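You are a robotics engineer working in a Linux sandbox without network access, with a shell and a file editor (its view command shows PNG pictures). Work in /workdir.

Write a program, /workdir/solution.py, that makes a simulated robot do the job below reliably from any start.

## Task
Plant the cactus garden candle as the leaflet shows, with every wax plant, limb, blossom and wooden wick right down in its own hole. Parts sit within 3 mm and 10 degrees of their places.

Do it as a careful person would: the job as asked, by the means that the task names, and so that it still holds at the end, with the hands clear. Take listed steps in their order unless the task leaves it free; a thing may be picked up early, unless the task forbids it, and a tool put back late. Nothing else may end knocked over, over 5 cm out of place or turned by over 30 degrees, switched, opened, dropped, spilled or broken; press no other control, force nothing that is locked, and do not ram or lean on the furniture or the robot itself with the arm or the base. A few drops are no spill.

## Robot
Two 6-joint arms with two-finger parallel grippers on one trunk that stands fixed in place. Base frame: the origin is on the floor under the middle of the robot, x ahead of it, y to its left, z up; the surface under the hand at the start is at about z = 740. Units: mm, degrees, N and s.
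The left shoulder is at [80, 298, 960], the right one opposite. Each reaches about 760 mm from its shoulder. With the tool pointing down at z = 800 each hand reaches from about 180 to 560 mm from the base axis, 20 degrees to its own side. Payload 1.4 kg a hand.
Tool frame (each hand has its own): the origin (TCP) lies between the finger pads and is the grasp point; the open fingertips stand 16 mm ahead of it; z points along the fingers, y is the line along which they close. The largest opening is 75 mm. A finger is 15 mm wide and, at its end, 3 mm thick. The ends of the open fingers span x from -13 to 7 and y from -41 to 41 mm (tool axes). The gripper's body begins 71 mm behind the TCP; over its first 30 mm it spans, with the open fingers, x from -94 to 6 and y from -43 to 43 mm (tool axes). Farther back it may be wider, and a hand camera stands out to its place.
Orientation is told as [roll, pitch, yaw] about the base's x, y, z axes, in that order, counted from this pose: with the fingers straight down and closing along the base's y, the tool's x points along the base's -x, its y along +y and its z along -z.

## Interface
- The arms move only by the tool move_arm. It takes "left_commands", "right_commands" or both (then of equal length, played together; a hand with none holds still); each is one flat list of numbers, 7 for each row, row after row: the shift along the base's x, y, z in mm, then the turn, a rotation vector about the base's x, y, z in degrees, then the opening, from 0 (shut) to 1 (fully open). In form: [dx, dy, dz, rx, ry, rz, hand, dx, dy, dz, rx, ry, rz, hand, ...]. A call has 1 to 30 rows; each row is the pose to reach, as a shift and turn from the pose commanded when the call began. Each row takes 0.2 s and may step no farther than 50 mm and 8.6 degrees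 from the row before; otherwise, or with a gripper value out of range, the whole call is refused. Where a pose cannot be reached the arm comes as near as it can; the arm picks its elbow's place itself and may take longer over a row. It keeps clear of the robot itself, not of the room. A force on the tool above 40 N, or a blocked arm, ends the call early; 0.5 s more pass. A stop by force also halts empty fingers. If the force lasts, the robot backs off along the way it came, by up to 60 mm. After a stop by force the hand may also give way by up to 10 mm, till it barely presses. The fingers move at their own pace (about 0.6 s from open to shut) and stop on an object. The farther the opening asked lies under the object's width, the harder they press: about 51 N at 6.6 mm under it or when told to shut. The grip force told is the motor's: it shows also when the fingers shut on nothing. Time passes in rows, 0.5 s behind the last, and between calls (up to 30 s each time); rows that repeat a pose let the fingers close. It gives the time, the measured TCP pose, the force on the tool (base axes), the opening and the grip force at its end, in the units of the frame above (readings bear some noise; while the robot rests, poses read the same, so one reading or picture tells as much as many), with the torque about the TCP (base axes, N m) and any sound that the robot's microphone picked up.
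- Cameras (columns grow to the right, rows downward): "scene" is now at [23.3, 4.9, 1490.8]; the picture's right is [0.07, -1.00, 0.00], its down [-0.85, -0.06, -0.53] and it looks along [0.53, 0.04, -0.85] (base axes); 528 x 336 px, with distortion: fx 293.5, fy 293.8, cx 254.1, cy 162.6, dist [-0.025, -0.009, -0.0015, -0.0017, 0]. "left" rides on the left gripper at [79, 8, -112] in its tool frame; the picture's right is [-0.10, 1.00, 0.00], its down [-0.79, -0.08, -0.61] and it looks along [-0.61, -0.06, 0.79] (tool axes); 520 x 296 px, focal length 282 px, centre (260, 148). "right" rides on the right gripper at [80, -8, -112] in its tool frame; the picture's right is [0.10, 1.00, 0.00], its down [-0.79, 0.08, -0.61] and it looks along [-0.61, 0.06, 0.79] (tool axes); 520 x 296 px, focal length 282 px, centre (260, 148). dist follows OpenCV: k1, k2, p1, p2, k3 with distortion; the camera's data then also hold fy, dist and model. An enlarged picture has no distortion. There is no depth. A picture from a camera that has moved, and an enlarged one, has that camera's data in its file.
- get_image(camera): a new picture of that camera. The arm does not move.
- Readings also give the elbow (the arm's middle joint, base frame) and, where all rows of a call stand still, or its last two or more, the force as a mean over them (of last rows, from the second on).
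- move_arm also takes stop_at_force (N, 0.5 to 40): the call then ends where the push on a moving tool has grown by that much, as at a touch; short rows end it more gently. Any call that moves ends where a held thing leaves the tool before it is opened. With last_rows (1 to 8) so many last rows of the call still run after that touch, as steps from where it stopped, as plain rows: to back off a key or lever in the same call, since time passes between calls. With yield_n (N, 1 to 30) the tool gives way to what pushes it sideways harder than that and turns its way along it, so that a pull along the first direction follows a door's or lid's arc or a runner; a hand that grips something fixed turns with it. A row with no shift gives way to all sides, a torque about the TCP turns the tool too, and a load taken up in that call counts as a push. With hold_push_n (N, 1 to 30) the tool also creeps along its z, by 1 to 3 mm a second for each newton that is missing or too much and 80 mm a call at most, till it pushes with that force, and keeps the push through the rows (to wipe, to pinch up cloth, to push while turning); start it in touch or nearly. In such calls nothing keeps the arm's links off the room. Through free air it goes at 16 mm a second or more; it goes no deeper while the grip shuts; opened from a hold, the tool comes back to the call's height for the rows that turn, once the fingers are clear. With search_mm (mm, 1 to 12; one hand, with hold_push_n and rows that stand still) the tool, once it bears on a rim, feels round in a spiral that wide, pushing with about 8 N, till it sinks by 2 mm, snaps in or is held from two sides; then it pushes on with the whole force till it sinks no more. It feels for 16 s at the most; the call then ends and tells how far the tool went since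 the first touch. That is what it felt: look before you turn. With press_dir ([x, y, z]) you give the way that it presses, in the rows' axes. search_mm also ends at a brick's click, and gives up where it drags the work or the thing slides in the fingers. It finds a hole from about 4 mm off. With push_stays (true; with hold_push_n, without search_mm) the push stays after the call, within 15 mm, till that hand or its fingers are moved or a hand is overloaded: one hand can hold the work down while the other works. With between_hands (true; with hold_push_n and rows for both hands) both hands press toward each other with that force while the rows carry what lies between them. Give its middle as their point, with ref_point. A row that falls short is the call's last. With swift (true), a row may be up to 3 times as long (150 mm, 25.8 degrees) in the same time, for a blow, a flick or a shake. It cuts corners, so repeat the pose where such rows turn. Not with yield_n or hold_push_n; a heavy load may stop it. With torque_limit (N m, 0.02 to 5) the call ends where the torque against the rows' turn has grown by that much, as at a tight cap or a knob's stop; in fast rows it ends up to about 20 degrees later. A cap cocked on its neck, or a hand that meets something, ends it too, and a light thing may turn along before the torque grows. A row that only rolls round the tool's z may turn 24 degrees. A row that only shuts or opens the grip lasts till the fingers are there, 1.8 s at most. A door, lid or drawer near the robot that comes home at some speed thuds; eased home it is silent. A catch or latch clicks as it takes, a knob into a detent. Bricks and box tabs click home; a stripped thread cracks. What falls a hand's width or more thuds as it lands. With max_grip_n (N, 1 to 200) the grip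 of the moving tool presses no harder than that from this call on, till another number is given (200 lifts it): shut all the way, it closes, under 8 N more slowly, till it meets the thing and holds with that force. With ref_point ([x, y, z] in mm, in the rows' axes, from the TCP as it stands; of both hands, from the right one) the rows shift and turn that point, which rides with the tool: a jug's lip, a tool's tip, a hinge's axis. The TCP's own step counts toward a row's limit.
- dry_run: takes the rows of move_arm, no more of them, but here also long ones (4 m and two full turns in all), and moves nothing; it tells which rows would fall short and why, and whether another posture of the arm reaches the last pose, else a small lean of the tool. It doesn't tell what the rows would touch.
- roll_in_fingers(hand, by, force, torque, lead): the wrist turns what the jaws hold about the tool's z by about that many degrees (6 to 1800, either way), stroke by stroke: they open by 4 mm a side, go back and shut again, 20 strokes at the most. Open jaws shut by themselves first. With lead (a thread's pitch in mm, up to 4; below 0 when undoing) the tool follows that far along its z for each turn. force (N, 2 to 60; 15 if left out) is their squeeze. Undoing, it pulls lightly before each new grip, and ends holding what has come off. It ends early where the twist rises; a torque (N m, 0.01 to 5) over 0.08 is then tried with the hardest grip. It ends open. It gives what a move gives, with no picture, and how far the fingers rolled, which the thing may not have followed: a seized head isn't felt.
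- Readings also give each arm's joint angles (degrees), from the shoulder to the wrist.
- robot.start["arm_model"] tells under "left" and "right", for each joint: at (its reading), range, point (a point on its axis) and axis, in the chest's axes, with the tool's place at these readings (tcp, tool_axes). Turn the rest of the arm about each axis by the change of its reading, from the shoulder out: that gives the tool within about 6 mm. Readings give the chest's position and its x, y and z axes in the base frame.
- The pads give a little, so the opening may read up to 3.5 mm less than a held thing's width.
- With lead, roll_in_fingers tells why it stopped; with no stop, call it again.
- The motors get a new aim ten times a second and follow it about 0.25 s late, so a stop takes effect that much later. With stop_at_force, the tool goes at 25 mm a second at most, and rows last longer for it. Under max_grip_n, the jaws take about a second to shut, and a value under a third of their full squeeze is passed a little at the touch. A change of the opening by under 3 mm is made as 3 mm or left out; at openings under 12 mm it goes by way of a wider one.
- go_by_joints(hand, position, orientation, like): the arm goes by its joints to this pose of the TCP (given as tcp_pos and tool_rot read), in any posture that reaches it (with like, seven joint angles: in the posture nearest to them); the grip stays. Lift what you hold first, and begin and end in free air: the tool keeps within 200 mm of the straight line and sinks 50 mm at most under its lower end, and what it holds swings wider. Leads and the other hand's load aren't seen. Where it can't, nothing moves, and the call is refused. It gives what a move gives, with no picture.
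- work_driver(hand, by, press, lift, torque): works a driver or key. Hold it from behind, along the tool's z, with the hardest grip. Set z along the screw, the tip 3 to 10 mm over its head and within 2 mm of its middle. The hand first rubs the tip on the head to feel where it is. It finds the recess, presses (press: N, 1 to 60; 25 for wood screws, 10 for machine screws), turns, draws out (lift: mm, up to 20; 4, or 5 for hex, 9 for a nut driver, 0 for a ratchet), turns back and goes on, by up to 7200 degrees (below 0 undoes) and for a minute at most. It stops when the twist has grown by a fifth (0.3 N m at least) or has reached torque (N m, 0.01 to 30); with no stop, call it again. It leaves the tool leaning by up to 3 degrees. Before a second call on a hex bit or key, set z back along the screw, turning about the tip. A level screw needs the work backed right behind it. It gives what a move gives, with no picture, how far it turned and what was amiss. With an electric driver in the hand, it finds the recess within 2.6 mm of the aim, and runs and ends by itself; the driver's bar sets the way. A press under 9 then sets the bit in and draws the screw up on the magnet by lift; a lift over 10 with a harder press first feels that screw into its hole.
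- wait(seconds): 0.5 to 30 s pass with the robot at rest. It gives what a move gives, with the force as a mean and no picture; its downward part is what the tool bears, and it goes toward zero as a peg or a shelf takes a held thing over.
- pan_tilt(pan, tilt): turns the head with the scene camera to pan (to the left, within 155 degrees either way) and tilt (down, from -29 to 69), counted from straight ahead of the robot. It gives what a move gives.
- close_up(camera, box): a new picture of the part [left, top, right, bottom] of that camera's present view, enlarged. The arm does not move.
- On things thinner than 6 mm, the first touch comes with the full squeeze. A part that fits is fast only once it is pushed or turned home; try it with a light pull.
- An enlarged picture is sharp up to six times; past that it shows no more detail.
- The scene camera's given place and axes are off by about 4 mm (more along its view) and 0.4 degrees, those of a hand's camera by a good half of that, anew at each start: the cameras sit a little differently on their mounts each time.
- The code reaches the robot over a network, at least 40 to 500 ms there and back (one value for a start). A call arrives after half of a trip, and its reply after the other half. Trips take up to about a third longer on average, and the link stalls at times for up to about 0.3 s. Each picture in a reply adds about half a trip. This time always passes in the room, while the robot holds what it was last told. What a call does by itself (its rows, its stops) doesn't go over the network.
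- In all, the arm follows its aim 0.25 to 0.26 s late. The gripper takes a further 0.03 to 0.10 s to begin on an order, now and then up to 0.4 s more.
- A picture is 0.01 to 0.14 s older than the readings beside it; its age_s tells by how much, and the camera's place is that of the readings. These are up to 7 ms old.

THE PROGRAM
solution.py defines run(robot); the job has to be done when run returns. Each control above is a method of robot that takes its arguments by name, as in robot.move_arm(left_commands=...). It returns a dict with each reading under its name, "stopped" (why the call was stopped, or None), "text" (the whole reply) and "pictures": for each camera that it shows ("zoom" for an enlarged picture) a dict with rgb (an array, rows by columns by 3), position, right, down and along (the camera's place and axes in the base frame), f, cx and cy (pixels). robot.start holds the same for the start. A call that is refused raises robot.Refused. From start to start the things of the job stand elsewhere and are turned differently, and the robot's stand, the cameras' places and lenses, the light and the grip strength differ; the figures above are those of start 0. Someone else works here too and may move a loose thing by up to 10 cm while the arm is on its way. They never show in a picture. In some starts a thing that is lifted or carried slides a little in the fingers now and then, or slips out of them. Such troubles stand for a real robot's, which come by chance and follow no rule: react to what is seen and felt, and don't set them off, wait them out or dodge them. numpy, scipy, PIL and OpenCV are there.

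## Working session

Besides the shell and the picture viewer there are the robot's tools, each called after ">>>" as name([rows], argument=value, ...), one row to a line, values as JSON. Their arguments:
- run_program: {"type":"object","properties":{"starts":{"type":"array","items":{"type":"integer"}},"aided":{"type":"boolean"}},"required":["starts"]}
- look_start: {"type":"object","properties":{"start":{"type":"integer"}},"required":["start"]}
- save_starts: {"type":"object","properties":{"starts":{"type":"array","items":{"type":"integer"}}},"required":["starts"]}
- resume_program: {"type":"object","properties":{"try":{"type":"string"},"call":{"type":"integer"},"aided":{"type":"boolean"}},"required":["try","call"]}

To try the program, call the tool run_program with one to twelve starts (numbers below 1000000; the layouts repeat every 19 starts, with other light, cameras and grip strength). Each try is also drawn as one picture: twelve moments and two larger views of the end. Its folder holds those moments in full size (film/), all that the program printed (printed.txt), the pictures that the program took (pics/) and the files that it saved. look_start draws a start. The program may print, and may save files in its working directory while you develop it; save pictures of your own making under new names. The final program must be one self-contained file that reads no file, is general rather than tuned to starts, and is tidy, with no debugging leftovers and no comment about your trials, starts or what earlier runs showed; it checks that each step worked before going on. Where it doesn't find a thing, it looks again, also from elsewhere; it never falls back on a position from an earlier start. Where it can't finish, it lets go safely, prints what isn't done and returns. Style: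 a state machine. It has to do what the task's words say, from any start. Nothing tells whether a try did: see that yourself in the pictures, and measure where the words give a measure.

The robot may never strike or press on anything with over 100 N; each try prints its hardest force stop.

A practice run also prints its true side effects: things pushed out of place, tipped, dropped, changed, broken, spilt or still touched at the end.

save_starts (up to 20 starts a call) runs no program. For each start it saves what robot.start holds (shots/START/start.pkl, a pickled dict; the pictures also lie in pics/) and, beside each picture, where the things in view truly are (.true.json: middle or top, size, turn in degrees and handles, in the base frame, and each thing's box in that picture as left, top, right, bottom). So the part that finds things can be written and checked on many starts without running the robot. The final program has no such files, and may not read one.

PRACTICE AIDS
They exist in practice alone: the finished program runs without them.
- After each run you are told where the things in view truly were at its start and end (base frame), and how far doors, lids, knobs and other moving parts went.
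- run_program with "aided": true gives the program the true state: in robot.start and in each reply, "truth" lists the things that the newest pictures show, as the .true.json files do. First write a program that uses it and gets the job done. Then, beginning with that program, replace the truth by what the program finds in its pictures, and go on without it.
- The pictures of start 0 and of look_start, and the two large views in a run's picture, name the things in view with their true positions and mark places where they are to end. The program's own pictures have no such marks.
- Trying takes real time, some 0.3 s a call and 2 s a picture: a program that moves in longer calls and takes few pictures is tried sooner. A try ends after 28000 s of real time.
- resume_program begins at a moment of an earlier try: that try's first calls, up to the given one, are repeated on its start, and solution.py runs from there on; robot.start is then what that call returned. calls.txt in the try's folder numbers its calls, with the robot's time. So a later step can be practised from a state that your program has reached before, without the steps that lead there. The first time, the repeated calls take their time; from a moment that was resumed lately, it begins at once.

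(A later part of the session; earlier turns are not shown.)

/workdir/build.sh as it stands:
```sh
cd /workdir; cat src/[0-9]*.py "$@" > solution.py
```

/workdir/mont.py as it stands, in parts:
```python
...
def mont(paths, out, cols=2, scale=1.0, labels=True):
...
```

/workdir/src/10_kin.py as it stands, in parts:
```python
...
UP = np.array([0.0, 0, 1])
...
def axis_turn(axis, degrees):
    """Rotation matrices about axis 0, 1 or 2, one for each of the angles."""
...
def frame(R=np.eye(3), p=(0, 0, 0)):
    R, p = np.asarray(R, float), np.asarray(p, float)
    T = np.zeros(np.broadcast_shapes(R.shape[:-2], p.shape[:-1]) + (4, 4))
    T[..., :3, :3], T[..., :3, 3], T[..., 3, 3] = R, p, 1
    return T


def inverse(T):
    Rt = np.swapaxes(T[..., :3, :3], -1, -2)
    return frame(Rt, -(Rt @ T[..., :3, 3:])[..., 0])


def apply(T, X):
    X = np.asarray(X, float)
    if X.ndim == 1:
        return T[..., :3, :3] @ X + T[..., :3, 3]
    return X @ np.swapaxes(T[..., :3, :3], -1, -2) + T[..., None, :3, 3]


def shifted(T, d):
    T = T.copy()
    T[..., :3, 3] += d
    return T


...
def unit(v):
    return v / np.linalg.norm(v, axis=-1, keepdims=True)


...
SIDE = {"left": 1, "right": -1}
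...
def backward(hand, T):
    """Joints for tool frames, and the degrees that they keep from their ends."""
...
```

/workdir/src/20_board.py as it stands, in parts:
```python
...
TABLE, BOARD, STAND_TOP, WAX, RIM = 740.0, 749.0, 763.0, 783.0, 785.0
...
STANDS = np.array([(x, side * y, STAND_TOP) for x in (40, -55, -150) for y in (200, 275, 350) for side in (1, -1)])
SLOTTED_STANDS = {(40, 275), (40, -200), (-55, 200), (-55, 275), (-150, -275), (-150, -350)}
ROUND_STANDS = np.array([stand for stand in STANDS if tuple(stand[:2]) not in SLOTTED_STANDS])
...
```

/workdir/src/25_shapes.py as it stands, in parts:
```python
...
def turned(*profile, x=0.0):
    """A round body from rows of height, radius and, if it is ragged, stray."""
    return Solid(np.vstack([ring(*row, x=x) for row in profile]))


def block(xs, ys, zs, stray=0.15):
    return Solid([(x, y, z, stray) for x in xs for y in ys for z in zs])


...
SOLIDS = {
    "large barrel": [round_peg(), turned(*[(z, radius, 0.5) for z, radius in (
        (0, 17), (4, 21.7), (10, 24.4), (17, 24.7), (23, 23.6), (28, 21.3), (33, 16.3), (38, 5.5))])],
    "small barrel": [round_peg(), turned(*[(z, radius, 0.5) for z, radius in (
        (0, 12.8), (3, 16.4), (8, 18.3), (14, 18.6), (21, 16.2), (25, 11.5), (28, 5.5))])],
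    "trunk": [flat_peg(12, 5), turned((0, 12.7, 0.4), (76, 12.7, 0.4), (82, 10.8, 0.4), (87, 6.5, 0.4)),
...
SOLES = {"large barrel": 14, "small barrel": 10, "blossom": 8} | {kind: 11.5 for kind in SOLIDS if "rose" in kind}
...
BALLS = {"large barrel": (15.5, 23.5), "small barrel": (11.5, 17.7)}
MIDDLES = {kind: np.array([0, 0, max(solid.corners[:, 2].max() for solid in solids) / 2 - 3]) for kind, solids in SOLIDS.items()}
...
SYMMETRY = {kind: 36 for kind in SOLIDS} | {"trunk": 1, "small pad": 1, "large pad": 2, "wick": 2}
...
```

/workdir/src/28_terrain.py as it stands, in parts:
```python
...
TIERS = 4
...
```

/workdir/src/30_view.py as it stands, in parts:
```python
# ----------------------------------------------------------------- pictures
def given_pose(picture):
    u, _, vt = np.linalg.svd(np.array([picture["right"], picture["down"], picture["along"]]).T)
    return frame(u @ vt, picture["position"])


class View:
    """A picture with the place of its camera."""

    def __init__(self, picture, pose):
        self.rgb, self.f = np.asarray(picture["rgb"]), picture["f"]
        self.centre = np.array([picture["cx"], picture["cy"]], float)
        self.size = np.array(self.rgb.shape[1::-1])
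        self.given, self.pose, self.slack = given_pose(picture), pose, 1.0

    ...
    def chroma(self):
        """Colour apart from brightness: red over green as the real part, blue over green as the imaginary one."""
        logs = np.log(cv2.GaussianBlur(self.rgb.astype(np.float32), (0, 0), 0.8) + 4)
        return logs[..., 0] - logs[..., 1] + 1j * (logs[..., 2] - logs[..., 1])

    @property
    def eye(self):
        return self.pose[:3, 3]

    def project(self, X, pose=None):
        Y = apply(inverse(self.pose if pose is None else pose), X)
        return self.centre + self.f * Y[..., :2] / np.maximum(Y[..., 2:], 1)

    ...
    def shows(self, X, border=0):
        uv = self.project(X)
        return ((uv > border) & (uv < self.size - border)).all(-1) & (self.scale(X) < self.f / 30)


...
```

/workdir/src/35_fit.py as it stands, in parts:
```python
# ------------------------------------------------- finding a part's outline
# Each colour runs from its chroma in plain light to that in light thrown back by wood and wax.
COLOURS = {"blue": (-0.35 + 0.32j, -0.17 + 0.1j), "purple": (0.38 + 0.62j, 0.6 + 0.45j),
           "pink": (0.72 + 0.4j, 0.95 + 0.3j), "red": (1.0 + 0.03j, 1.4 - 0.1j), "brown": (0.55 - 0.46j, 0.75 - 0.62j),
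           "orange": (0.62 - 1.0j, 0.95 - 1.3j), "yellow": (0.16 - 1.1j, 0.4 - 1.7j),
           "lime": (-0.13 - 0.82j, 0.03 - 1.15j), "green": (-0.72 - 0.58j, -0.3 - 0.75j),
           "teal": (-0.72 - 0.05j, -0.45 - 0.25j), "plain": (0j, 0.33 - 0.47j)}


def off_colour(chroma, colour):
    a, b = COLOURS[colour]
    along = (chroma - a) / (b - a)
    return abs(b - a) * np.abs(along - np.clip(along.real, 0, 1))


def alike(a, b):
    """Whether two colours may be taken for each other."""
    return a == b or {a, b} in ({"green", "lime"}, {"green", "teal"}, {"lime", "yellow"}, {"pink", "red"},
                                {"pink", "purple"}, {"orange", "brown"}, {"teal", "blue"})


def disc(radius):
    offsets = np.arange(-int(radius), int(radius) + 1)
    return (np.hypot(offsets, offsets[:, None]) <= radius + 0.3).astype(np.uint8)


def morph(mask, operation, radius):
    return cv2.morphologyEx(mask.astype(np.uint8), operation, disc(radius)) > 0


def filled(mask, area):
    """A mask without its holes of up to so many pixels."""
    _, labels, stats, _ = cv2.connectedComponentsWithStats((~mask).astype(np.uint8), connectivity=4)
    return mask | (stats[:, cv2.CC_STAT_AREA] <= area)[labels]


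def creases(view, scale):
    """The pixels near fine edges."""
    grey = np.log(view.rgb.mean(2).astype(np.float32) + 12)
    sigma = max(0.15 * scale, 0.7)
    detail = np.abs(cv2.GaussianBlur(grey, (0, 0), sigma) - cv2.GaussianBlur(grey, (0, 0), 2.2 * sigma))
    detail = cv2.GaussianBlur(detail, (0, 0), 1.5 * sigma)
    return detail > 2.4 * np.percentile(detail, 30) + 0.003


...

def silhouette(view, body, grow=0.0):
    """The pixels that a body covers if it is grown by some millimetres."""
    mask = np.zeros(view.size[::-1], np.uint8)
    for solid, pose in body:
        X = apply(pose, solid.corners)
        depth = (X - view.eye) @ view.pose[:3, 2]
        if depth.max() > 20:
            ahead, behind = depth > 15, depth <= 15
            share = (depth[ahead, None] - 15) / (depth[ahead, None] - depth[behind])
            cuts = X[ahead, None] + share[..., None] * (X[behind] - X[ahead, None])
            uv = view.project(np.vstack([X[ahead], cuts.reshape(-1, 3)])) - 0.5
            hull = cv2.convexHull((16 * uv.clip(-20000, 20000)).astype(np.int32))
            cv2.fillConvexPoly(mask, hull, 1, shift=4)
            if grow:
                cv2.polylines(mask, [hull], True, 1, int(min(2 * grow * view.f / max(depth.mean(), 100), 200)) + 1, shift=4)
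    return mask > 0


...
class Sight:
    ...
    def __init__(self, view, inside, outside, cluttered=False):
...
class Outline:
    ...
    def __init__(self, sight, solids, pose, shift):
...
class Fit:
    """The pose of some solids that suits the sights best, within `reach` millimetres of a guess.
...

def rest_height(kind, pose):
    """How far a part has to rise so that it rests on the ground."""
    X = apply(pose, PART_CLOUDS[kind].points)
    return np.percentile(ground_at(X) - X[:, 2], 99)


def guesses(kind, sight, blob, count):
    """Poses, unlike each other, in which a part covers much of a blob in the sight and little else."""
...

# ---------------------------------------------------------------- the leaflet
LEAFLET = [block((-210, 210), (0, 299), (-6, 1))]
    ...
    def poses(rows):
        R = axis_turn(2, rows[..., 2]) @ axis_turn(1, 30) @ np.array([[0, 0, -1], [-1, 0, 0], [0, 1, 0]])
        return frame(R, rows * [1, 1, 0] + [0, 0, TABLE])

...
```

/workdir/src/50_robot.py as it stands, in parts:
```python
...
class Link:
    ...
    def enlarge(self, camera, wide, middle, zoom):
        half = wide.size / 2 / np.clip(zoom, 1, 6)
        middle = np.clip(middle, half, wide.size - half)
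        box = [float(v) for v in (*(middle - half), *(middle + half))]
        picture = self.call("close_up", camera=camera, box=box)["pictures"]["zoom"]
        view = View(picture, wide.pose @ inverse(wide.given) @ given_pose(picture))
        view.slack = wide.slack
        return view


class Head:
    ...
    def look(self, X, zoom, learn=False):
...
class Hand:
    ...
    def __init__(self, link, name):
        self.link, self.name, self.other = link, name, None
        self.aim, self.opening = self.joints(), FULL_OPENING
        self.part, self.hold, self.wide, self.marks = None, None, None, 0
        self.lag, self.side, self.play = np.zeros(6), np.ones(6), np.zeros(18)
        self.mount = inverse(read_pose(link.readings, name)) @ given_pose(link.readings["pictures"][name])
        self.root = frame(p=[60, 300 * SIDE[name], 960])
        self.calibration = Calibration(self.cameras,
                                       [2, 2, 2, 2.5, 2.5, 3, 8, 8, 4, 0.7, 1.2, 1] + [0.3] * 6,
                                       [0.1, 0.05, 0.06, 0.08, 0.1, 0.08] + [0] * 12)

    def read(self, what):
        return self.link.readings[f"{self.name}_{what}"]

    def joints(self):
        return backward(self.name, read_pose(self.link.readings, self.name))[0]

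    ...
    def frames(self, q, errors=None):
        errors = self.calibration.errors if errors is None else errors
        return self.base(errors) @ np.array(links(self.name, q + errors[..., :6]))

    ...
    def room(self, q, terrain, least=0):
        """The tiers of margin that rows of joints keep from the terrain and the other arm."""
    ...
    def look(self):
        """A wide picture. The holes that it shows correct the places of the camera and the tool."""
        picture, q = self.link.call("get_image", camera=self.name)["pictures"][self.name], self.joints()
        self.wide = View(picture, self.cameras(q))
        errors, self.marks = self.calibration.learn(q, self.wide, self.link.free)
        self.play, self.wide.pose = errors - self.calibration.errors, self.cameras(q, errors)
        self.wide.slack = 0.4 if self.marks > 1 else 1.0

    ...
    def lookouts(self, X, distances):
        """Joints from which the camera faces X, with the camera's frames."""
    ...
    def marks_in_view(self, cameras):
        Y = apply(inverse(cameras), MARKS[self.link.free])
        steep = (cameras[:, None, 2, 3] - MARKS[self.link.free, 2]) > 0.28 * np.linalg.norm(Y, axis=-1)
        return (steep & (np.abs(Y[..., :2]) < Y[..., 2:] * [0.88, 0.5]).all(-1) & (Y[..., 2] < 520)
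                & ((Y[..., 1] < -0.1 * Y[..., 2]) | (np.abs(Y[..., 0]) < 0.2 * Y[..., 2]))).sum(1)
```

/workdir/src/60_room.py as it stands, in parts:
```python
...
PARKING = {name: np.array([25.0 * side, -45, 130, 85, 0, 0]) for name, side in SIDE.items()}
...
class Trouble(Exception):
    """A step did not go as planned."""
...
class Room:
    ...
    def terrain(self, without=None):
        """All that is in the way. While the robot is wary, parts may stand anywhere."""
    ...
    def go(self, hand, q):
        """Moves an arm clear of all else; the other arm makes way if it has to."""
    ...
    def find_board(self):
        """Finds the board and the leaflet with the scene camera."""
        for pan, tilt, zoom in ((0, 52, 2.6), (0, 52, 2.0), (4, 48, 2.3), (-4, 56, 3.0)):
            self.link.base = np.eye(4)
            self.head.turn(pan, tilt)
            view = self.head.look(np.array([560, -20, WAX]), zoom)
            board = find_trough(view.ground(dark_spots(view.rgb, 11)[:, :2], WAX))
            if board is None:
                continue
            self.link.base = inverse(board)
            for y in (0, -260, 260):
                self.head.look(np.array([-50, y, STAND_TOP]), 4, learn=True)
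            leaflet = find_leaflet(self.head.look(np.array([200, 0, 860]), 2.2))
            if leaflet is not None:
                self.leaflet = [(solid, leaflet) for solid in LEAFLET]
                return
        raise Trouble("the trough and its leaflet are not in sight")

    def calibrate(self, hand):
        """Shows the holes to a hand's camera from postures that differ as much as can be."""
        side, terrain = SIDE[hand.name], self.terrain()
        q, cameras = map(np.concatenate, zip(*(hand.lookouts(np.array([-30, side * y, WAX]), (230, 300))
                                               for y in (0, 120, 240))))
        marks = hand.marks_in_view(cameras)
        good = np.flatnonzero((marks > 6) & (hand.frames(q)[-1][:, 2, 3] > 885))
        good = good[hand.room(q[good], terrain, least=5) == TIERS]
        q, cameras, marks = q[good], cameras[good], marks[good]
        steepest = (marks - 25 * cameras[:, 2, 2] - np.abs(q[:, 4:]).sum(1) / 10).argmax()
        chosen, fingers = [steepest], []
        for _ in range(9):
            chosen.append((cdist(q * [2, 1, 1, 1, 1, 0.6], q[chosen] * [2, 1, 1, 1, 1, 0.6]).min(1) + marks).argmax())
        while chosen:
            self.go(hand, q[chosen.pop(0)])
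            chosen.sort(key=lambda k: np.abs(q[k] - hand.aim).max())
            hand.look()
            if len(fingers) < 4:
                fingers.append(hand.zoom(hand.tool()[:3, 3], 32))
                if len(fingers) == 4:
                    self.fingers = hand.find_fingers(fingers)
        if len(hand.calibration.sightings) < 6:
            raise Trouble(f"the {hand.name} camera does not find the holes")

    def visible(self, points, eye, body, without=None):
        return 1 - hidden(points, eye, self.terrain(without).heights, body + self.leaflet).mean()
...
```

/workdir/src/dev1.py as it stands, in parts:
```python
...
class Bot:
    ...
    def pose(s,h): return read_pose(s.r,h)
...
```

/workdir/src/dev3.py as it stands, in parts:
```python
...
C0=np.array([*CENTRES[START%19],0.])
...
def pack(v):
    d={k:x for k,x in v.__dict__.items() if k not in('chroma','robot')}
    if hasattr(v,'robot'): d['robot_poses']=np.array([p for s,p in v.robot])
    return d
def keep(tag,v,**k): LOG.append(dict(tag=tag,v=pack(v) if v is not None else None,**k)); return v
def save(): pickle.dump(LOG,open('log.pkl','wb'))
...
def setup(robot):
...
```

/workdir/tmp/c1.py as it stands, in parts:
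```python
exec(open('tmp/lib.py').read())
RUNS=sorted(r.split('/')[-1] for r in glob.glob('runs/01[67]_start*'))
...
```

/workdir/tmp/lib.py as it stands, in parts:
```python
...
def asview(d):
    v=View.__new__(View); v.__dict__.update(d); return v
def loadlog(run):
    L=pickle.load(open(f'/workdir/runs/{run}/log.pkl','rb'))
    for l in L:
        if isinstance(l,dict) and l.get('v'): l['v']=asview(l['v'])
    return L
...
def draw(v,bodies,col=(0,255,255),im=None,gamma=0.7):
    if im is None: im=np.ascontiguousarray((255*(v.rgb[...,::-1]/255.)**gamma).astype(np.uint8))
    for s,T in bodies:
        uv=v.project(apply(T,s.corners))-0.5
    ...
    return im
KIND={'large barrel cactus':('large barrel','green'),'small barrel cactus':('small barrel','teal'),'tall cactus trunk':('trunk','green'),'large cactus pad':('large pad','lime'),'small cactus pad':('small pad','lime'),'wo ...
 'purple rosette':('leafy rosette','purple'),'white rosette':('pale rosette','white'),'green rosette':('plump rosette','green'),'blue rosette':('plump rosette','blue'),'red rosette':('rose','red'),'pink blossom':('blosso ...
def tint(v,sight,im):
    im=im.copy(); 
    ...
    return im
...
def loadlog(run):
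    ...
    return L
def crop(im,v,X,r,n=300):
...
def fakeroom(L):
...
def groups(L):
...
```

```bash
cd /workdir && python3 - <<'E'
s=open('src/30_view.py').read()
s=s.replace('''    def __init__(self, picture, pose):
        self.rgb, self.f = np.asarray(picture["rgb"]), picture["f"]''','''    def __init__(self, picture, pose, cast=0j):
        self.rgb, self.f, self.cast = np.asarray(picture["rgb"]), picture["f"], cast''')
s=s.replace('''        return logs[..., 0] - logs[..., 1] + 1j * (logs[..., 2] - logs[..., 1])
''','''        return (logs[..., 0] - logs[..., 1] + 1j * (logs[..., 2] - logs[..., 1]) - self.cast).astype(np.complex64)

    @cached_property
    def nearest(self):
        """How far each pixel's chroma lies from the nearest colour of a part."""
        return np.min([off_colour(self.chroma, colour) for colour in COLOURS if colour != "plain"], axis=0)

    @cached_property
    def plain(self):
        return off_colour(self.chroma, "plain")
''')
s=s.replace('''def given_pose(picture):''','''# Each colour runs from its chroma in plain light to that in light thrown back by wood and wax.
COLOURS = {"blue": (-0.35 + 0.32j, -0.17 + 0.1j), "purple": (0.38 + 0.62j, 0.6 + 0.45j),
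           "pink": (0.72 + 0.4j, 0.95 + 0.3j), "red": (1.0 + 0.03j, 1.4 - 0.1j), "brown": (0.55 - 0.46j, 0.75 - 0.62j),
           "orange": (0.62 - 1.0j, 0.95 - 1.3j), "yellow": (0.16 - 1.1j, 0.4 - 1.7j),
           "lime": (-0.13 - 0.82j, 0.03 - 1.15j), "green": (-0.72 - 0.58j, -0.3 - 0.75j),
           "teal": (-0.72 - 0.05j, -0.45 - 0.25j), "plain": (0j, 0.33 - 0.47j)}
BOARD_CHROMA = 0.08 - 0.11j


def off_colour(chroma, colour):
    a, b = COLOURS[colour]
    along = (chroma - a) / (b - a)
    return abs(b - a) * np.abs(along - np.clip(along.real, 0, 1))


def alike(a, b):
    """Whether two colours may be taken for each other."""
    return a == b or {a, b} in ({"green", "lime"}, {"green", "teal"}, {"lime", "yellow"}, {"pink", "red"},
                                {"pink", "purple"}, {"orange", "brown"}, {"teal", "blue"})


def colour_cast(views):
    """The cast of a camera, from how it shows the board."""
    X = np.array([(x, y, BOARD) for x in range(-200, -70, 10) for y in range(-390, 400, 10)])
    chroma = np.concatenate([view.chroma[tuple(view.project(X[view.shows(X, 2)]).astype(int).T[::-1])] + view.cast
                             for view in views]) - BOARD_CHROMA
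    chroma = chroma[np.abs(chroma) < 0.16]
    return complex(np.median(chroma.real), np.median(chroma.imag)) if len(chroma) > 50 else 0j


def given_pose(picture):''',1)
open('src/30_view.py','w').write(s)

s=open('src/35_fit.py').read()
a=s.index('# Each colour runs'); b=s.index('def disc(')
s=s[:a]+s[b:]
a=s.index('def creases('); b=s.index('def silhouette(')
s=s[:a]+'''def detail(view, scale):
    """The strength of fine edges."""
    grey = np.log(view.rgb.mean(2).astype(np.float32) + 12)
    sigma = max(0.15 * scale, 0.7)
    fine = np.abs(cv2.GaussianBlur(grey, (0, 0), sigma) - cv2.GaussianBlur(grey, (0, 0), 2.2 * sigma))
    return cv2.GaussianBlur(fine, (0, 0), 1.5 * sigma)


def segment(view, colour, scale, leeway):
    """The pixels of a colour, and those that are of no part's colour. White stands out by its creases alone."""
    if colour == "white":
        fine = detail(view, scale)
        pale = (np.abs(view.chroma - BOARD_CHROMA) < 0.2) & (view.rgb.max(2) > 0.3 * np.percentile(view.rgb, 80))
        creases = pale & (fine > 2.4 * np.percentile(fine, 30) + 0.003)
        leaves = filled(morph(creases, cv2.MORPH_CLOSE, 0.5 * scale), 25 * scale ** 2)
        inside = morph(morph(leaves, cv2.MORPH_OPEN, 2 * scale + 2.5), cv2.MORPH_ERODE, max(0.55 * scale, 2))
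    else:
        off = off_colour(view.chroma, colour)
        inside = filled((off < view.plain) & (off < 0.5) & (off <= view.nearest + leeway), 20 * scale ** 2)
    if colour == "brown":
        inside = morph(morph(inside, cv2.MORPH_OPEN, 1), cv2.MORPH_DILATE, 1 + scale / 6)
    return inside, ~inside & (view.plain < view.nearest + leeway) & (view.rgb.max(2) > 28)


'''+s[b:]
a=s.index('def rest_height(')
s=s[:a]+'''def rib_axis(sights, centre, radius):
    """The line through the centre of a ball on which its ribs meet, or None."""
    normals, weights = [], []
    for sight in sights:
        view, scale = sight.view, sight.view.scale(centre)
        grey = np.log(cv2.GaussianBlur(view.rgb[..., 1].astype(np.float32), (0, 0), max(0.2 * scale, 0.8)) + 12)
        doubled = (cv2.Sobel(grey, -1, 1, 0) + 1j * cv2.Sobel(grey, -1, 0, 1)) ** 2
        rows, cols = (index[::int(scale ** 2) + 1] for index in np.nonzero(morph(sight.inside, cv2.MORPH_ERODE, 1.5 * scale)))
        across = np.sqrt(ndimage.gaussian_filter(doubled, 0.6 * scale)[rows, cols]) * scale + 1e-9
        pixels = np.c_[cols, rows] + 0.5
        rays = view.rays(pixels)
        planes = np.cross(rays, view.rays(pixels + unit(np.c_[-across.imag, across.real])))
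        near = view.eye + rays * (rays @ (centre - view.eye))[:, None] - centre
        depth = radius ** 2 - (near ** 2).sum(1)
        hit = depth > 0.2 * radius ** 2
        outward = (near[hit] - rays[hit] * np.sqrt(depth[hit, None])) / radius
        normals.append(unit(planes[hit] - outward * (planes[hit] * outward).sum(1, keepdims=True)))
        weights.append(np.minimum(np.abs(across[hit]), 0.6) ** 2)
    normals, weights, axis = np.vstack(normals), np.concatenate(weights), np.zeros(3)
    for width in (1, 0.7, 0.5, 0.4, 0.3, 0.25, 0.2, 0.2):
        trust = weights / (1 + (normals @ axis / width) ** 2) ** 2
        axis = np.linalg.eigh(normals.T @ (normals * trust[:, None]))[1][:, 0]
    return axis if len(normals) > 10 * radius and trust.sum() > 0.4 * weights.sum() else None


def smooth_sole(kind, sights, pose):
    """Above 0 if the sights are smooth where the part would show its underside, below 0 if they are rough there."""
    votes = []
    for sight in sights:
        view = sight.view
        sole = silhouette(view, [(turned((0, SOLES[kind]), (0.1, SOLES[kind])), pose)])
        whole = silhouette(view, [(solid, pose) for solid in SOLIDS[kind]]) & sight.inside
        bare = sole & whole & ~silhouette(view, [(SOLIDS[kind][0], pose)], 1)
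        facing = unit(pose[:3, 3] - view.eye) @ pose[:3, 2]
        if facing > 0.2 and bare.sum() > 50 and (whole & ~sole).sum() > 50:
            fine = detail(view, view.scale(pose[:3, 3]))
            votes.append(facing * np.clip(1.5 - 2.5 * np.median(fine[bare]) / np.median(fine[whole & ~sole]), -1, 1))
    return sum(votes) / len(sights)


def upended(pose, centre, axis):
    """The pose turned about a point by the least that lays the part's axis along `axis`."""
    R = Rotation.align_vectors([axis], [pose[:3, 2]])[0].as_matrix()
    return frame(R, centre - R @ centre) @ pose


def fit_part(kind, sights, guess, shift, turn, reach):
    """The fit of a part whose middle is known within `shift` millimetres and its turn within `turn` degrees."""
    def fit(pose, turn, reach):
        spread = np.r_[np.zeros(3) + shift, np.zeros(3) + turn]
        return Fit(SOLIDS[kind], sights, pose, frame(p=apply(pose, MIDDLES[kind])), spread, reach)

    best = fit(guess, turn, reach)
    if kind in BALLS and np.min(turn) > 3:
        centre = apply(best.pose, BALLS[kind][0] * UP)
        axis = rib_axis(sights, centre, BALLS[kind][1])
        if axis is not None:
            best = fit(upended(best.pose, centre, axis * np.sign(axis @ guess[:3, 2])), 1.0, 2)
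    if kind in SOLES:
        best.merit += 0.4 * smooth_sole(kind, sights, best.pose)
    return best


'''+s[a:]
a=s.index('# ---------------------------------------------------------------- the leaflet')
s=s[:a]+'''def search_part(kind, sights, starts):
    """The best fit of a part that rests somewhere near the starting poses."""
    def resting(pose, turn, bonus):
        fit = fit_part(kind, sights, pose, 10, turn, 8)
        fit.merit += bonus - 0.02 * min(abs(rest_height(kind, fit.pose)), 8)
        return fit

    fits = [resting(pose, 20, 0) for pose in starts]
    best = max(fits, key=lambda fit: fit.merit).pose
    middle, round_part = apply(best, MIDDLES[kind]), SYMMETRY[kind] > 2
    for axis in range(1 if round_part else 3):
        fits.append(resting(best @ frame(p=MIDDLES[kind]) @ frame(axis_turn(axis, 180)) @ frame(p=-MIDDLES[kind]), 20, 0))
    if round_part:
        fits.append(resting(upended(best, middle, UP), 0.3, 0.07))
    for stand in STANDS[np.linalg.norm(STANDS[:, :2] - middle[:2], axis=1) < 25]:
        slot = SLOTTED_STANDS.get(tuple(stand[:2]))
        for yaw in [0] * (round_part and slot is None) if round_part or slot is None else (slot, slot + 180):
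            fits.append(fit_part(kind, sights, frame(axis_turn(2, yaw), stand), 0.3, 1.0, 3))
            fits[-1].merit += 0.08
    return max(fits, key=lambda fit: fit.merit)


'''+s[a:]
s=s.replace('''        for yaw in [0] * (round_part and slot is None) if round_part or slot is None else (slot, slot + 180):
            fits.append(fit_part(kind, sights, frame(axis_turn(2, yaw), stand), 0.3, 1.0, 3))
            fits[-1].merit += 0.08
''','''        if round_part == (slot is None):
            for yaw in [0] if round_part else [slot, slot + 180]:
                fits.append(fit_part(kind, sights, frame(axis_turn(2, yaw), stand), 0.3, 1.0, 3))
                fits[-1].merit += 0.08
''')
open('src/35_fit.py','w').write(s)
s=open('src/20_board.py').read()
s=s.replace("SLOTTED_STANDS = {(40, 275), (40, -200), (-55, 200), (-55, 275), (-150, -275), (-150, -350)}","SLOTTED_STANDS = {(40, 275): 0, (40, -200): 0, (-55, 200): 90, (-55, 275): 90, (-150, -275): 90, (-150, -350): 90}")
open('src/20_board.py','w').write(s)
s=open('tmp/lib.py').read()
s=s.replace("v=View.__new__(View); v.__dict__.update(d); return v","v=View.__new__(View); v.cast=0j; v.__dict__.update(d); return v")
open('tmp/lib.py','w').write(s)
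E
cat > tmp/t6.py <<'E'
exec(open('tmp/lib.py').read())
ims=[]
for run in sys.argv[2:]:
  L=loadlog(run); room=fakeroom(L)
  for g in groups(L):
    t=g[0]['t']; kind,col=KIND[t['name']]; X=g[0]['X']
    if not re.search(sys.argv[1],t['name']): continue
    S=[room.sight(l['v'],col,X) for l in g[:3]]
    box=[(block(*[(x-s/2,x+s/2) for x,s in zip(X,[max(t['size'])]*3)]),np.eye(4))]
    blobs=[s.inside&silhouette(s.view,box) for s in S]; k=int(np.argmax([b.sum()/s.view.scale(X)**2 for b,s in zip(blobs,S)]))
    if not blobs[k].any(): print('none',t['name']); continue
    t1=time.time(); G=guesses(kind,S[k],blobs[k],8 if kind=='trunk' else 4); t2=time.time()
    f=search_part(kind,S,G); t3=time.time()
    C=apply(f.pose,np.vstack([s.corners for s in SOLIDS[kind]])); d=(C.min(0)+C.max(0))/2-X; tilt=np.degrees(np.arccos(f.pose[2,2]))
    bad=abs(tilt-t['tilt'])>4 or np.abs(d).max()>2 or f.merit<0.6
    if bad or 'barrel' in kind: print(run[9:],f"{t['name'][:16]:16s} {len(S)} tilt {t['tilt']:3d} {tilt:5.1f} d",d,f'{f.merit:.2f} {f.agree:.2f} {f.clash:.2f} {f.spill:.2f}  t {t2-t1:.2f} {t3-t2:.2f}','BAD'*int(bad))
    if bad:
        for s in S: ims.append(crop(draw(s.view,[(b,f.pose) for b in SOLIDS[kind]],im=tint(s.view,s,draw(s.view,[]))),s.view,X,max(t['size'])*0.75,225))
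if ims: mont(ims[:40],'tmp/a.png',8,1)
E
python3 tmp/t6.py . 017_start0 017_start3 017_start7 017_start10 017_start12 017_start18 016_start15
```

```text
0 white rosette    3 tilt   0   0.1 d [-0.37 -0.13  2.34] 0.94 0.94 0.00 0.03  t 0.01 0.33 BAD
0 large barrel cac 2 tilt   0   0.2 d [-0.49 -0.91  1.01] 1.00 0.96 0.00 0.00  t 0.01 0.42 
0 small barrel cac 2 tilt   0   0.1 d [-0.23 -1.11  1.2 ] 1.01 0.95 0.00 0.00  t 0.01 0.25 
3 wooden wick      3 tilt   0 114.6 d [ 52.28   1.95 -25.22] -0.05 0.15 0.00 0.09  t 0.09 0.18 BAD
3 red rosette      2 tilt   0   0.1 d [-0.46  2.43 -1.98] 1.00 0.94 0.00 0.00  t 0.01 0.20 BAD
3 large barrel cac 3 tilt 180 177.2 d [ 0.32 -0.18  1.49] 1.07 0.92 0.00 0.00  t 0.01 0.40 
3 tall cactus trun 3 tilt  93  93.0 d [0.42 0.26 0.59] 0.56 0.58 0.00 0.00  t 0.23 0.96 BAD
3 small barrel cac 2 tilt  36  36.0 d [-0.18 -1.06  1.95] 0.93 0.95 0.00 0.00  t 0.01 0.39 
7 white rosette    3 tilt   0   0.1 d [ 0.68 -1.3   3.75] 0.90 0.93 0.00 0.01  t 0.01 0.31 BAD
7 purple rosette   3 tilt  45  45.6 d [2.55 0.66 2.36] 0.93 0.95 0.00 0.00  t 0.01 0.33 BAD
7 large barrel cac 3 tilt   0   0.7 d [ 0.04 -0.28  0.32] 0.27 0.25 0.00 0.11  t 0.01 0.46 BAD
7 tall cactus trun 3 tilt  30  29.9 d [ 0.23 -0.04  1.22] 0.58 0.65 0.00 0.02  t 0.23 0.90 BAD
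7 blue rosette     2 tilt   0   0.0 d [ 0.2   1.71 -1.54] 0.51 0.46 0.00 0.00  t 0.01 0.22 BAD
7 small barrel cac 2 tilt   0   0.0 d [-0.22 -0.5   1.62] 0.97 0.95 0.00 0.00  t 0.01 0.26 
10 large barrel cac 3 tilt   0   0.6 d [-0.02  0.05  0.58] 0.89 0.82 0.00 0.01  t 0.01 0.69 
10 small barrel cac 2 tilt   0   0.1 d [-0.1  -0.12  0.63] 1.02 0.95 0.00 0.00  t 0.01 0.38 
12 white rosette    3 tilt   0   0.1 d [0.19 0.55 2.54] 0.84 0.84 0.00 0.00  t 0.01 0.35 BAD
12 large barrel cac 2 tilt   0   0.5 d [0.05 0.03 0.76] 1.03 0.95 0.00 0.00  t 0.01 0.51 
12 small barrel cac 3 tilt   0   0.6 d [0.34 0.18 0.65] 0.64 0.65 0.00 0.17  t 0.01 0.49 
18 cactus arm       1 tilt   0   0.1 d [ 0.87 -2.72 -2.71] 0.92 0.88 0.00 0.00  t 0.02 0.07 BAD
18 white rosette    2 tilt   0   0.0 d [0.23 0.31 2.57] 0.94 0.94 0.00 0.00  t 0.01 0.23 BAD
18 large barrel cac 2 tilt   0   0.8 d [0.06 0.09 0.59] 1.03 0.95 0.00 0.00  t 0.01 0.43 
18 blue rosette     2 tilt  44  53.1 d [-0.73 -0.8   1.71] 0.65 0.81 0.00 0.00  t 0.01 0.21 BAD
18 small barrel cac 2 tilt   0   0.0 d [ 0.66 -0.54 -0.24] 0.97 0.92 0.00 0.00  t 0.01 0.39 
15 cactus arm       3 tilt   0   0.2 d [-2.16 -0.55  3.34] 0.92 0.93 0.00 0.00  t 0.01 0.22 BAD
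15 large barrel cac 2 tilt  88  86.2 d [-0.54 -0.46  0.25] 0.70 0.71 0.00 0.00  t 0.01 0.43 
15 small barrel cac 3 tilt   0   0.2 d [0.16 0.23 0.58] 0.85 0.77 0.00 0.00  t 0.01 0.40 
```

```bash
cd /workdir && python3 - <<'E'
s=open('src/35_fit.py').read()
a=s.index('def search_part('); b=s.index('# ---------------------------------------------------------------- the leaflet')
s=s[:a]+'''def search_part(kind, sights, starts):
    """The best fit of a part that lies near the starting poses, or sits in a stand there."""
    def lying(pose, turn, bonus=0.0):
        fit = fit_part(kind, sights, pose, 10, turn, 8)
        rise = rest_height(kind, fit.pose)
        if bonus and abs(rise) < 6:
            fit = fit_part(kind, sights, shifted(fit.pose, rise * UP), np.array([5, 5, 0.1]), turn, 3)
        fit.merit += bonus - 0.02 * min(abs(rest_height(kind, fit.pose)), 8)
        return fit

    fits, round_part = [lying(pose, 20) for pose in starts], SYMMETRY[kind] > 2
    best = max(fits, key=lambda fit: fit.merit).pose
    for axis in range(1 if round_part else 3):
        fits.append(lying(best @ frame(p=MIDDLES[kind]) @ frame(axis_turn(axis, 180)) @ frame(p=-MIDDLES[kind]), 20))
    fits.append(lying(max(fits, key=lambda fit: fit.merit).pose, 8, 0.02))
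    if round_part:
        fits.append(lying(upended(best, apply(best, MIDDLES[kind]), UP), 0.3, 0.08))
    middles = apply(np.array(starts + [best]), MIDDLES[kind])
    for stand in STANDS[cdist(STANDS[:, :2], middles[:, :2]).min(1) < 30]:
        slot = SLOTTED_STANDS.get(tuple(stand[:2]))
        if round_part == (slot is None):
            for yaw in [0] if round_part else [slot, slot + 180]:
                fits.append(fit_part(kind, sights, frame(axis_turn(2, yaw), stand), 0.3, 1.0, 3))
                fits[-1].merit += 0.08
    return max(fits, key=lambda fit: fit.merit)


'''+s[b:]
open('src/35_fit.py','w').write(s)
E
sed -i "s/if bad or 'barrel' in kind/if bad/; s/max()>2 or f.merit<0.6/max()>1.5 or f.merit<0.6/" tmp/t6.py; python3 tmp/t6.py . 017_start0 017_start3 017_start7 017_start10 017_start12 017_start18 016_start15
```

```text
0 purple rosette   3 tilt   0   0.1 d [ 1.11 -0.53 -1.64] 1.04 0.96 0.00 0.00  t 0.01 0.51 BAD
3 purple rosette   3 tilt   0   0.0 d [ 0.3  -0.03 -1.67] 1.03 0.96 0.00 0.00  t 0.01 0.52 BAD
3 white rosette    2 tilt   0   0.0 d [-0.58  2.3  -0.73] 1.02 0.94 0.00 0.00  t 0.01 0.32 BAD
3 red rosette      2 tilt   0   0.1 d [-0.36  2.12 -1.5 ] 1.01 0.93 0.00 0.00  t 0.01 0.31 BAD
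3 tall cactus trun 3 tilt  93  93.1 d [0.63 0.35 0.04] 0.59 0.58 0.00 0.00  t 0.27 1.24 BAD
7 white rosette    3 tilt   0   0.1 d [ 2.95 -0.91 -0.67] 1.00 0.93 0.00 0.02  t 0.01 0.49 BAD
7 purple rosette   3 tilt  45  45.9 d [2.78 0.58 1.42] 0.96 0.94 0.00 0.00  t 0.01 0.61 BAD
7 large barrel cac 3 tilt   0   0.7 d [ 0.04 -0.28  0.32] 0.27 0.25 0.00 0.11  t 0.01 0.51 BAD
7 tall cactus trun 3 tilt  30  29.8 d [ 0.84  0.96 -1.78] 0.66 0.65 0.00 0.02  t 0.23 1.19 BAD
7 blue rosette     2 tilt   0   0.0 d [-0.02  0.91 -0.5 ] 0.53 0.45 0.00 0.00  t 0.01 0.33 BAD
10 blue rosette     2 tilt   0   0.1 d [ 1.86  2.36 -0.48] 0.99 0.91 0.00 0.00  t 0.01 0.33 BAD
12 purple rosette   2 tilt   0   0.1 d [-0.27 -1.49 -1.7 ] 1.02 0.94 0.00 0.00  t 0.01 0.37 BAD
18 white rosette    2 tilt   0   0.1 d [ 0.39 -2.31 -0.72] 1.02 0.94 0.00 0.00  t 0.01 0.32 BAD
18 purple rosette   2 tilt   0   0.0 d [ 0.15 -0.89 -1.73] 1.02 0.94 0.00 0.00  t 0.01 0.32 BAD
18 green rosette    2 tilt   0   0.0 d [0.96 2.99 5.08] 0.98 0.90 0.00 0.00  t 0.01 0.33 BAD
18 blue rosette     2 tilt  44  52.0 d [-0.38 -0.96  1.6 ] 0.68 0.82 0.00 0.00  t 0.01 0.29 BAD
15 green rosette    3 tilt   0   4.2 d [-0.94 -0.    3.09] 0.85 0.83 0.00 0.00  t 0.01 0.46 BAD
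```

View /workdir/tmp/a.png

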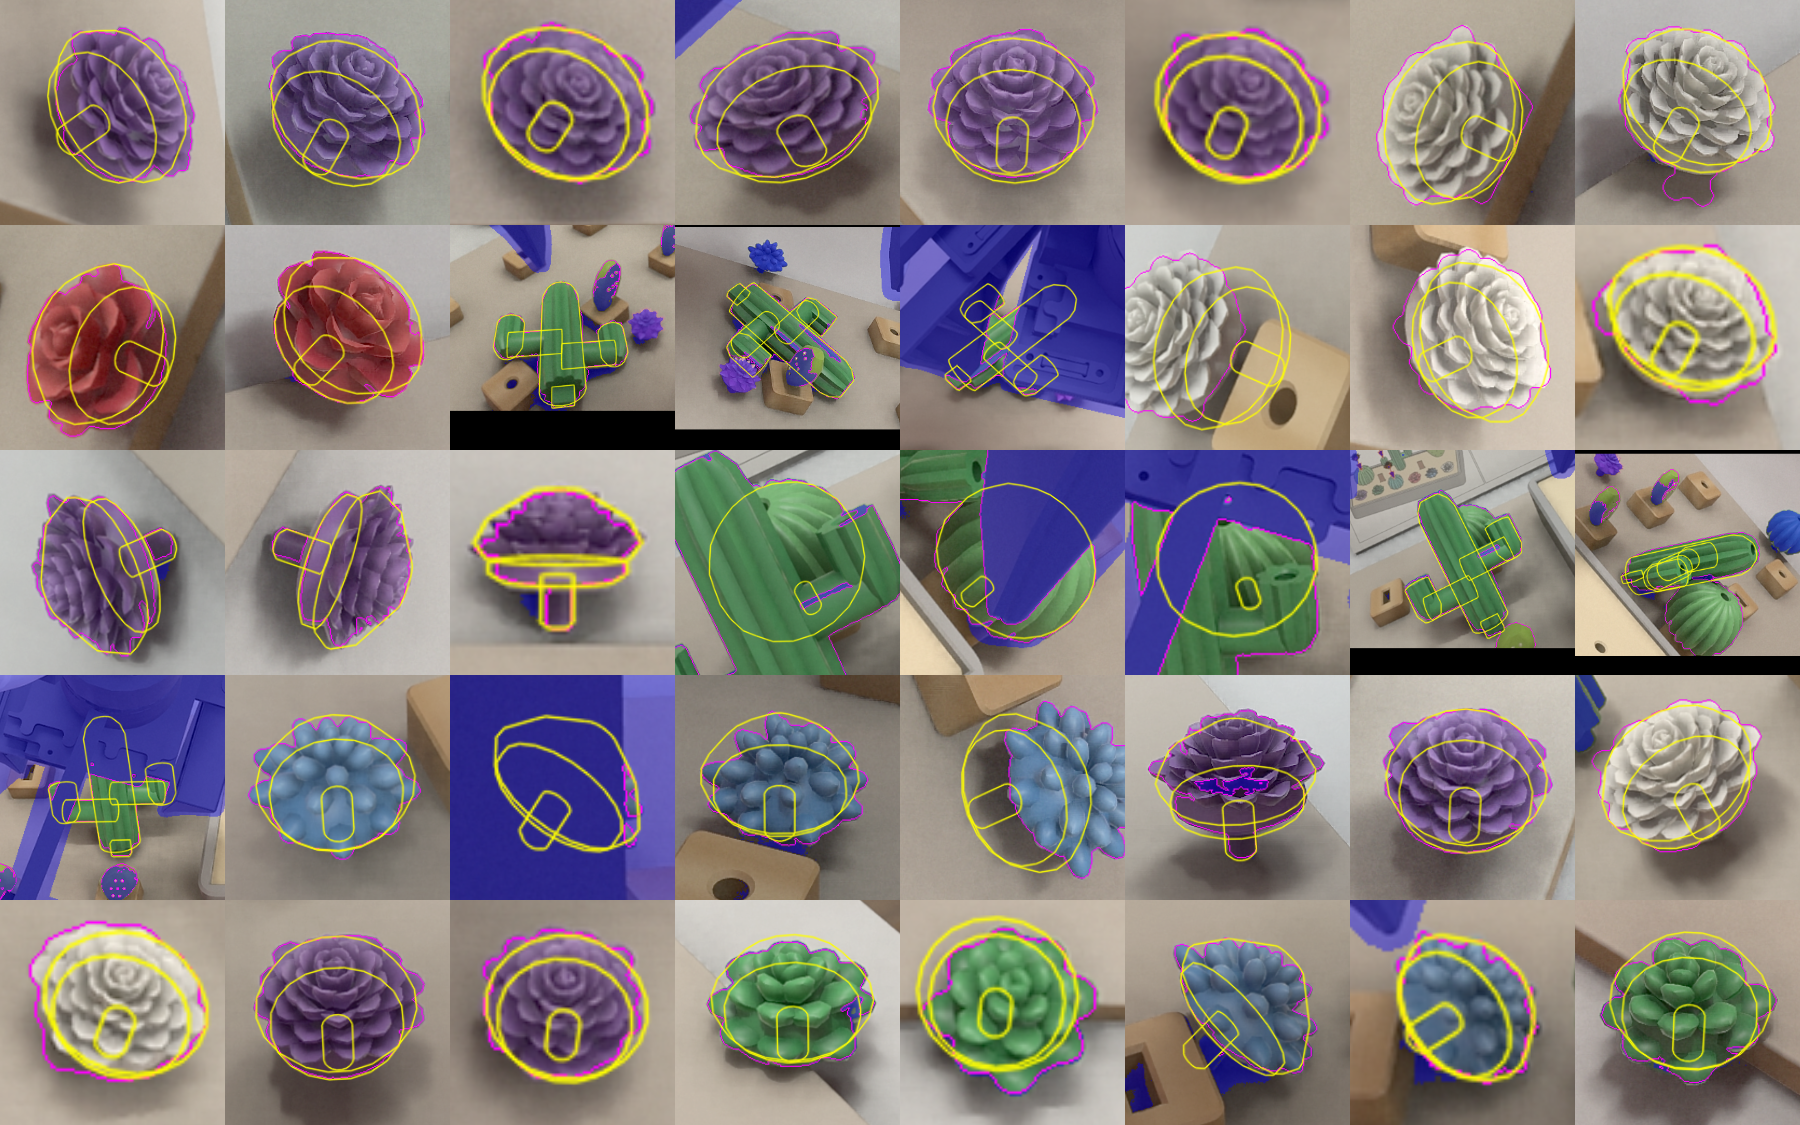

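```bash
cd /workdir && cat > tmp/o1.py <<'E'
exec(open('tmp/lib.py').read())
RUNS=sorted(r.split('/')[-1] for r in glob.glob('runs/01[67]_start*')); rows=[]; sizes={}
for run in RUNS:
  L=loadlog(run); room=fakeroom(L)
  for g in groups(L):
    t=g[0]['t']; kind,col=KIND[t['name']]; X=g[0]['X']; sizes[t['name']]=t['size']
    if t['tilt']!=0 or SYMMETRY[kind]<36 or col=='white': continue
    z0=t['foot_top_z'][0]; z=min((758,749,763),key=lambda z:abs(z-9-z0))
    p=frame(p=[X[0],X[1],z])
    for l in g:
        v=l['v']; s=room.sight(v,col,X); sl=v.slack; v.slack=0.01
        A=frame(v.pose[:3,:3],p[:3,3]); f=Fit(SOLIDS[kind],[s],p,A,[20,20,.01,.01,.01,.01],14); v.slack=sl
        if f.agree<0.7: continue
        d=(f.pose[:3,3]-p[:3,3])@v.pose[:3,:3]; dist=np.linalg.norm(v.eye-X)
        if v.size[0]==528: rows.append((0,np.linalg.norm(d[:2]))); continue
        hand=min(SIDE,key=lambda h:np.linalg.norm(v.robot_poses[(0 if h=='left' else 13)+9][:3,3]-v.eye))
        T=v.robot_poses[(0 if hand=='left' else 13)+9]; q=backward(hand,inverse(L[0]['base'])@T)[0]
        rows.append((1 if sl<0.5 else 2,np.linalg.norm(d[:2])))
        if np.linalg.norm(d[:2])>2.2 or sl>0.5: print(run[9:],t['name'][:12],hand,'slack',sl,'dist %.0f'%dist,d[:2],q.round(),L[0]['hands'][hand]['e'][:6])
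R=np.array(rows)
for k in range(3): print(k,(R[:,0]==k).sum(),np.percentile(R[R[:,0]==k,1],[50,80,95,100]))
print(sizes)
E
python3 tmp/o1.py
```

```text
15 cactus arm left slack 1.0 dist 473 [3.65 7.  ] [-49.  64.  36.  26.  -9.  46.] [-0.21  0.1   0.58  1.32  0.76  0.29]
10 blue rosette right slack 1.0 dist 361 [-10.46   0.14] [ 46.  73.  14.  50.  10. -91.] [ 0.57  0.42  0.69  3.65 -1.18 -2.07]
3 red rosette left slack 1.0 dist 275 [ 1.48 -3.56] [-56.  17. 120.  38.  43.  -4.] [-0.05  0.24  0.73 -1.61 -0.67  1.99]
0 34 [0.29 0.57 0.69 0.9 ]
1 108 [0.3  0.49 0.88 1.36]
2 3 [ 7.89  9.43 10.2  10.46]
{'cactus arm': [17.0, 17.0, 40.0], 'purple rosette': [29.0, 29.0, 27.0], 'wooden wick': [12, 2, 34], 'orange blossom': [22.0, 22.0, 22.0], 'white rosette': [29.0, 29.0, 27.0], 'large cactus pad': [48.0, 14.0, 62.0], 'yellow blossom': [22.0, 22.0, 22.0], 'blue rosette': [29.0, 29.0, 26.0], 'small cactus pad': [25.0, 10.0, 41.0], 'large barrel cactus': [48.0, 48.0, 47.0], 'red rosette': [29.0, 29.0, 27.0], 'pink blossom': [22.0, 22.0, 22.0], 'small barrel cactus': [36.0, 36.0, 37.0], 'tall cactus trunk': [81.0, 26.0, 96.0], 'green rosette': [29.0, 29.0, 27.0]}
```

```bash
cd /workdir && python3 - <<'E'
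s=open('src/50_robot.py').read()
s=s.replace("view = View(picture, wide.pose @ inverse(wide.given) @ given_pose(picture))","view = View(picture, wide.pose @ inverse(wide.given) @ given_pose(picture), wide.cast)")
s=s.replace("self.part, self.hold, self.wide, self.marks = None, None, None, 0","self.part, self.hold, self.wide, self.marks, self.cast = None, None, None, 0, 0j")
s=s.replace("self.wide = View(picture, self.cameras(q))","self.wide = View(picture, self.cameras(q), self.cast)")
open('src/50_robot.py','w').write(s)
s=open('src/60_room.py').read()
s=s.replace('''            for y in (0, -260, 260):
                self.head.look(np.array([-50, y, STAND_TOP]), 4, learn=True)
''','''            views = [self.head.look(np.array([-50, y, STAND_TOP]), 4, learn=True) for y in (0, -260, 260)]
            self.head.wide.cast = colour_cast(views)
''')
s=s.replace('''            raise Trouble(f"the {hand.name} camera does not find the holes")
''','''            raise Trouble(f"the {hand.name} camera does not find the holes")
        hand.cast = colour_cast([sighting[1] for sighting in hand.calibration.sightings])
''')
open('src/60_room.py','w').write(s)
s=open('src/dev3.py').read()
s=s.replace("not in('chroma','robot')","not in('chroma','robot','nearest','plain')")
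open('src/dev3.py','w').write(s)
E
cp tmp/e.py tmp/e_collect.py; cat > tmp/e.py <<'E'
def run(robot):
    room=setup(robot)
    keep('info',None,leaflet=room.leaflet[0][1],base=room.link.base,C=C0,hands={h.name:dict(e=h.calibration.errors,mount=h.mount) for h in room.hands})
    for hand in room.hands:
        side=SIDE[hand.name]
        q,cameras=map(np.concatenate,zip(*(hand.lookouts(np.array([x,side*y,WAX]),(200,290,400)) for x,y in ((0,-250),(0,-100),(0,0),(0,120),(-60,270),(-120,300)))))
        marks=hand.marks_in_view(cameras)
        good=np.flatnonzero((marks>4)&(hand.frames(q)[-1][:,2,3]>870))
        good=good[hand.room(q[good],room.terrain(),least=5)==TIERS]; q=q[good]
        chosen=[0]; w=[1.5,1,1,1,1,0.6]
        for _ in range(59): chosen.append(cdist(q*w,q[chosen]*w).min(1).argmax())
        o=[]
        while chosen:
            chosen.sort(key=lambda k:np.abs(q[k]-hand.aim).max()); prev=hand.aim
            try: room.go(hand,q[chosen.pop(0)])
            except Trouble as e: print(e); continue
            hand.look(); keep('pose',hand.wide,hand=hand.name,q=hand.joints(),aim=hand.aim,prev=prev,marks=hand.marks); o.append(hand.marks)
        print(o); room.go(hand,PARKING[hand.name])
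    save()
E
sh build.sh src/dev3.py tmp/e.py
```

```text
(no output)
```

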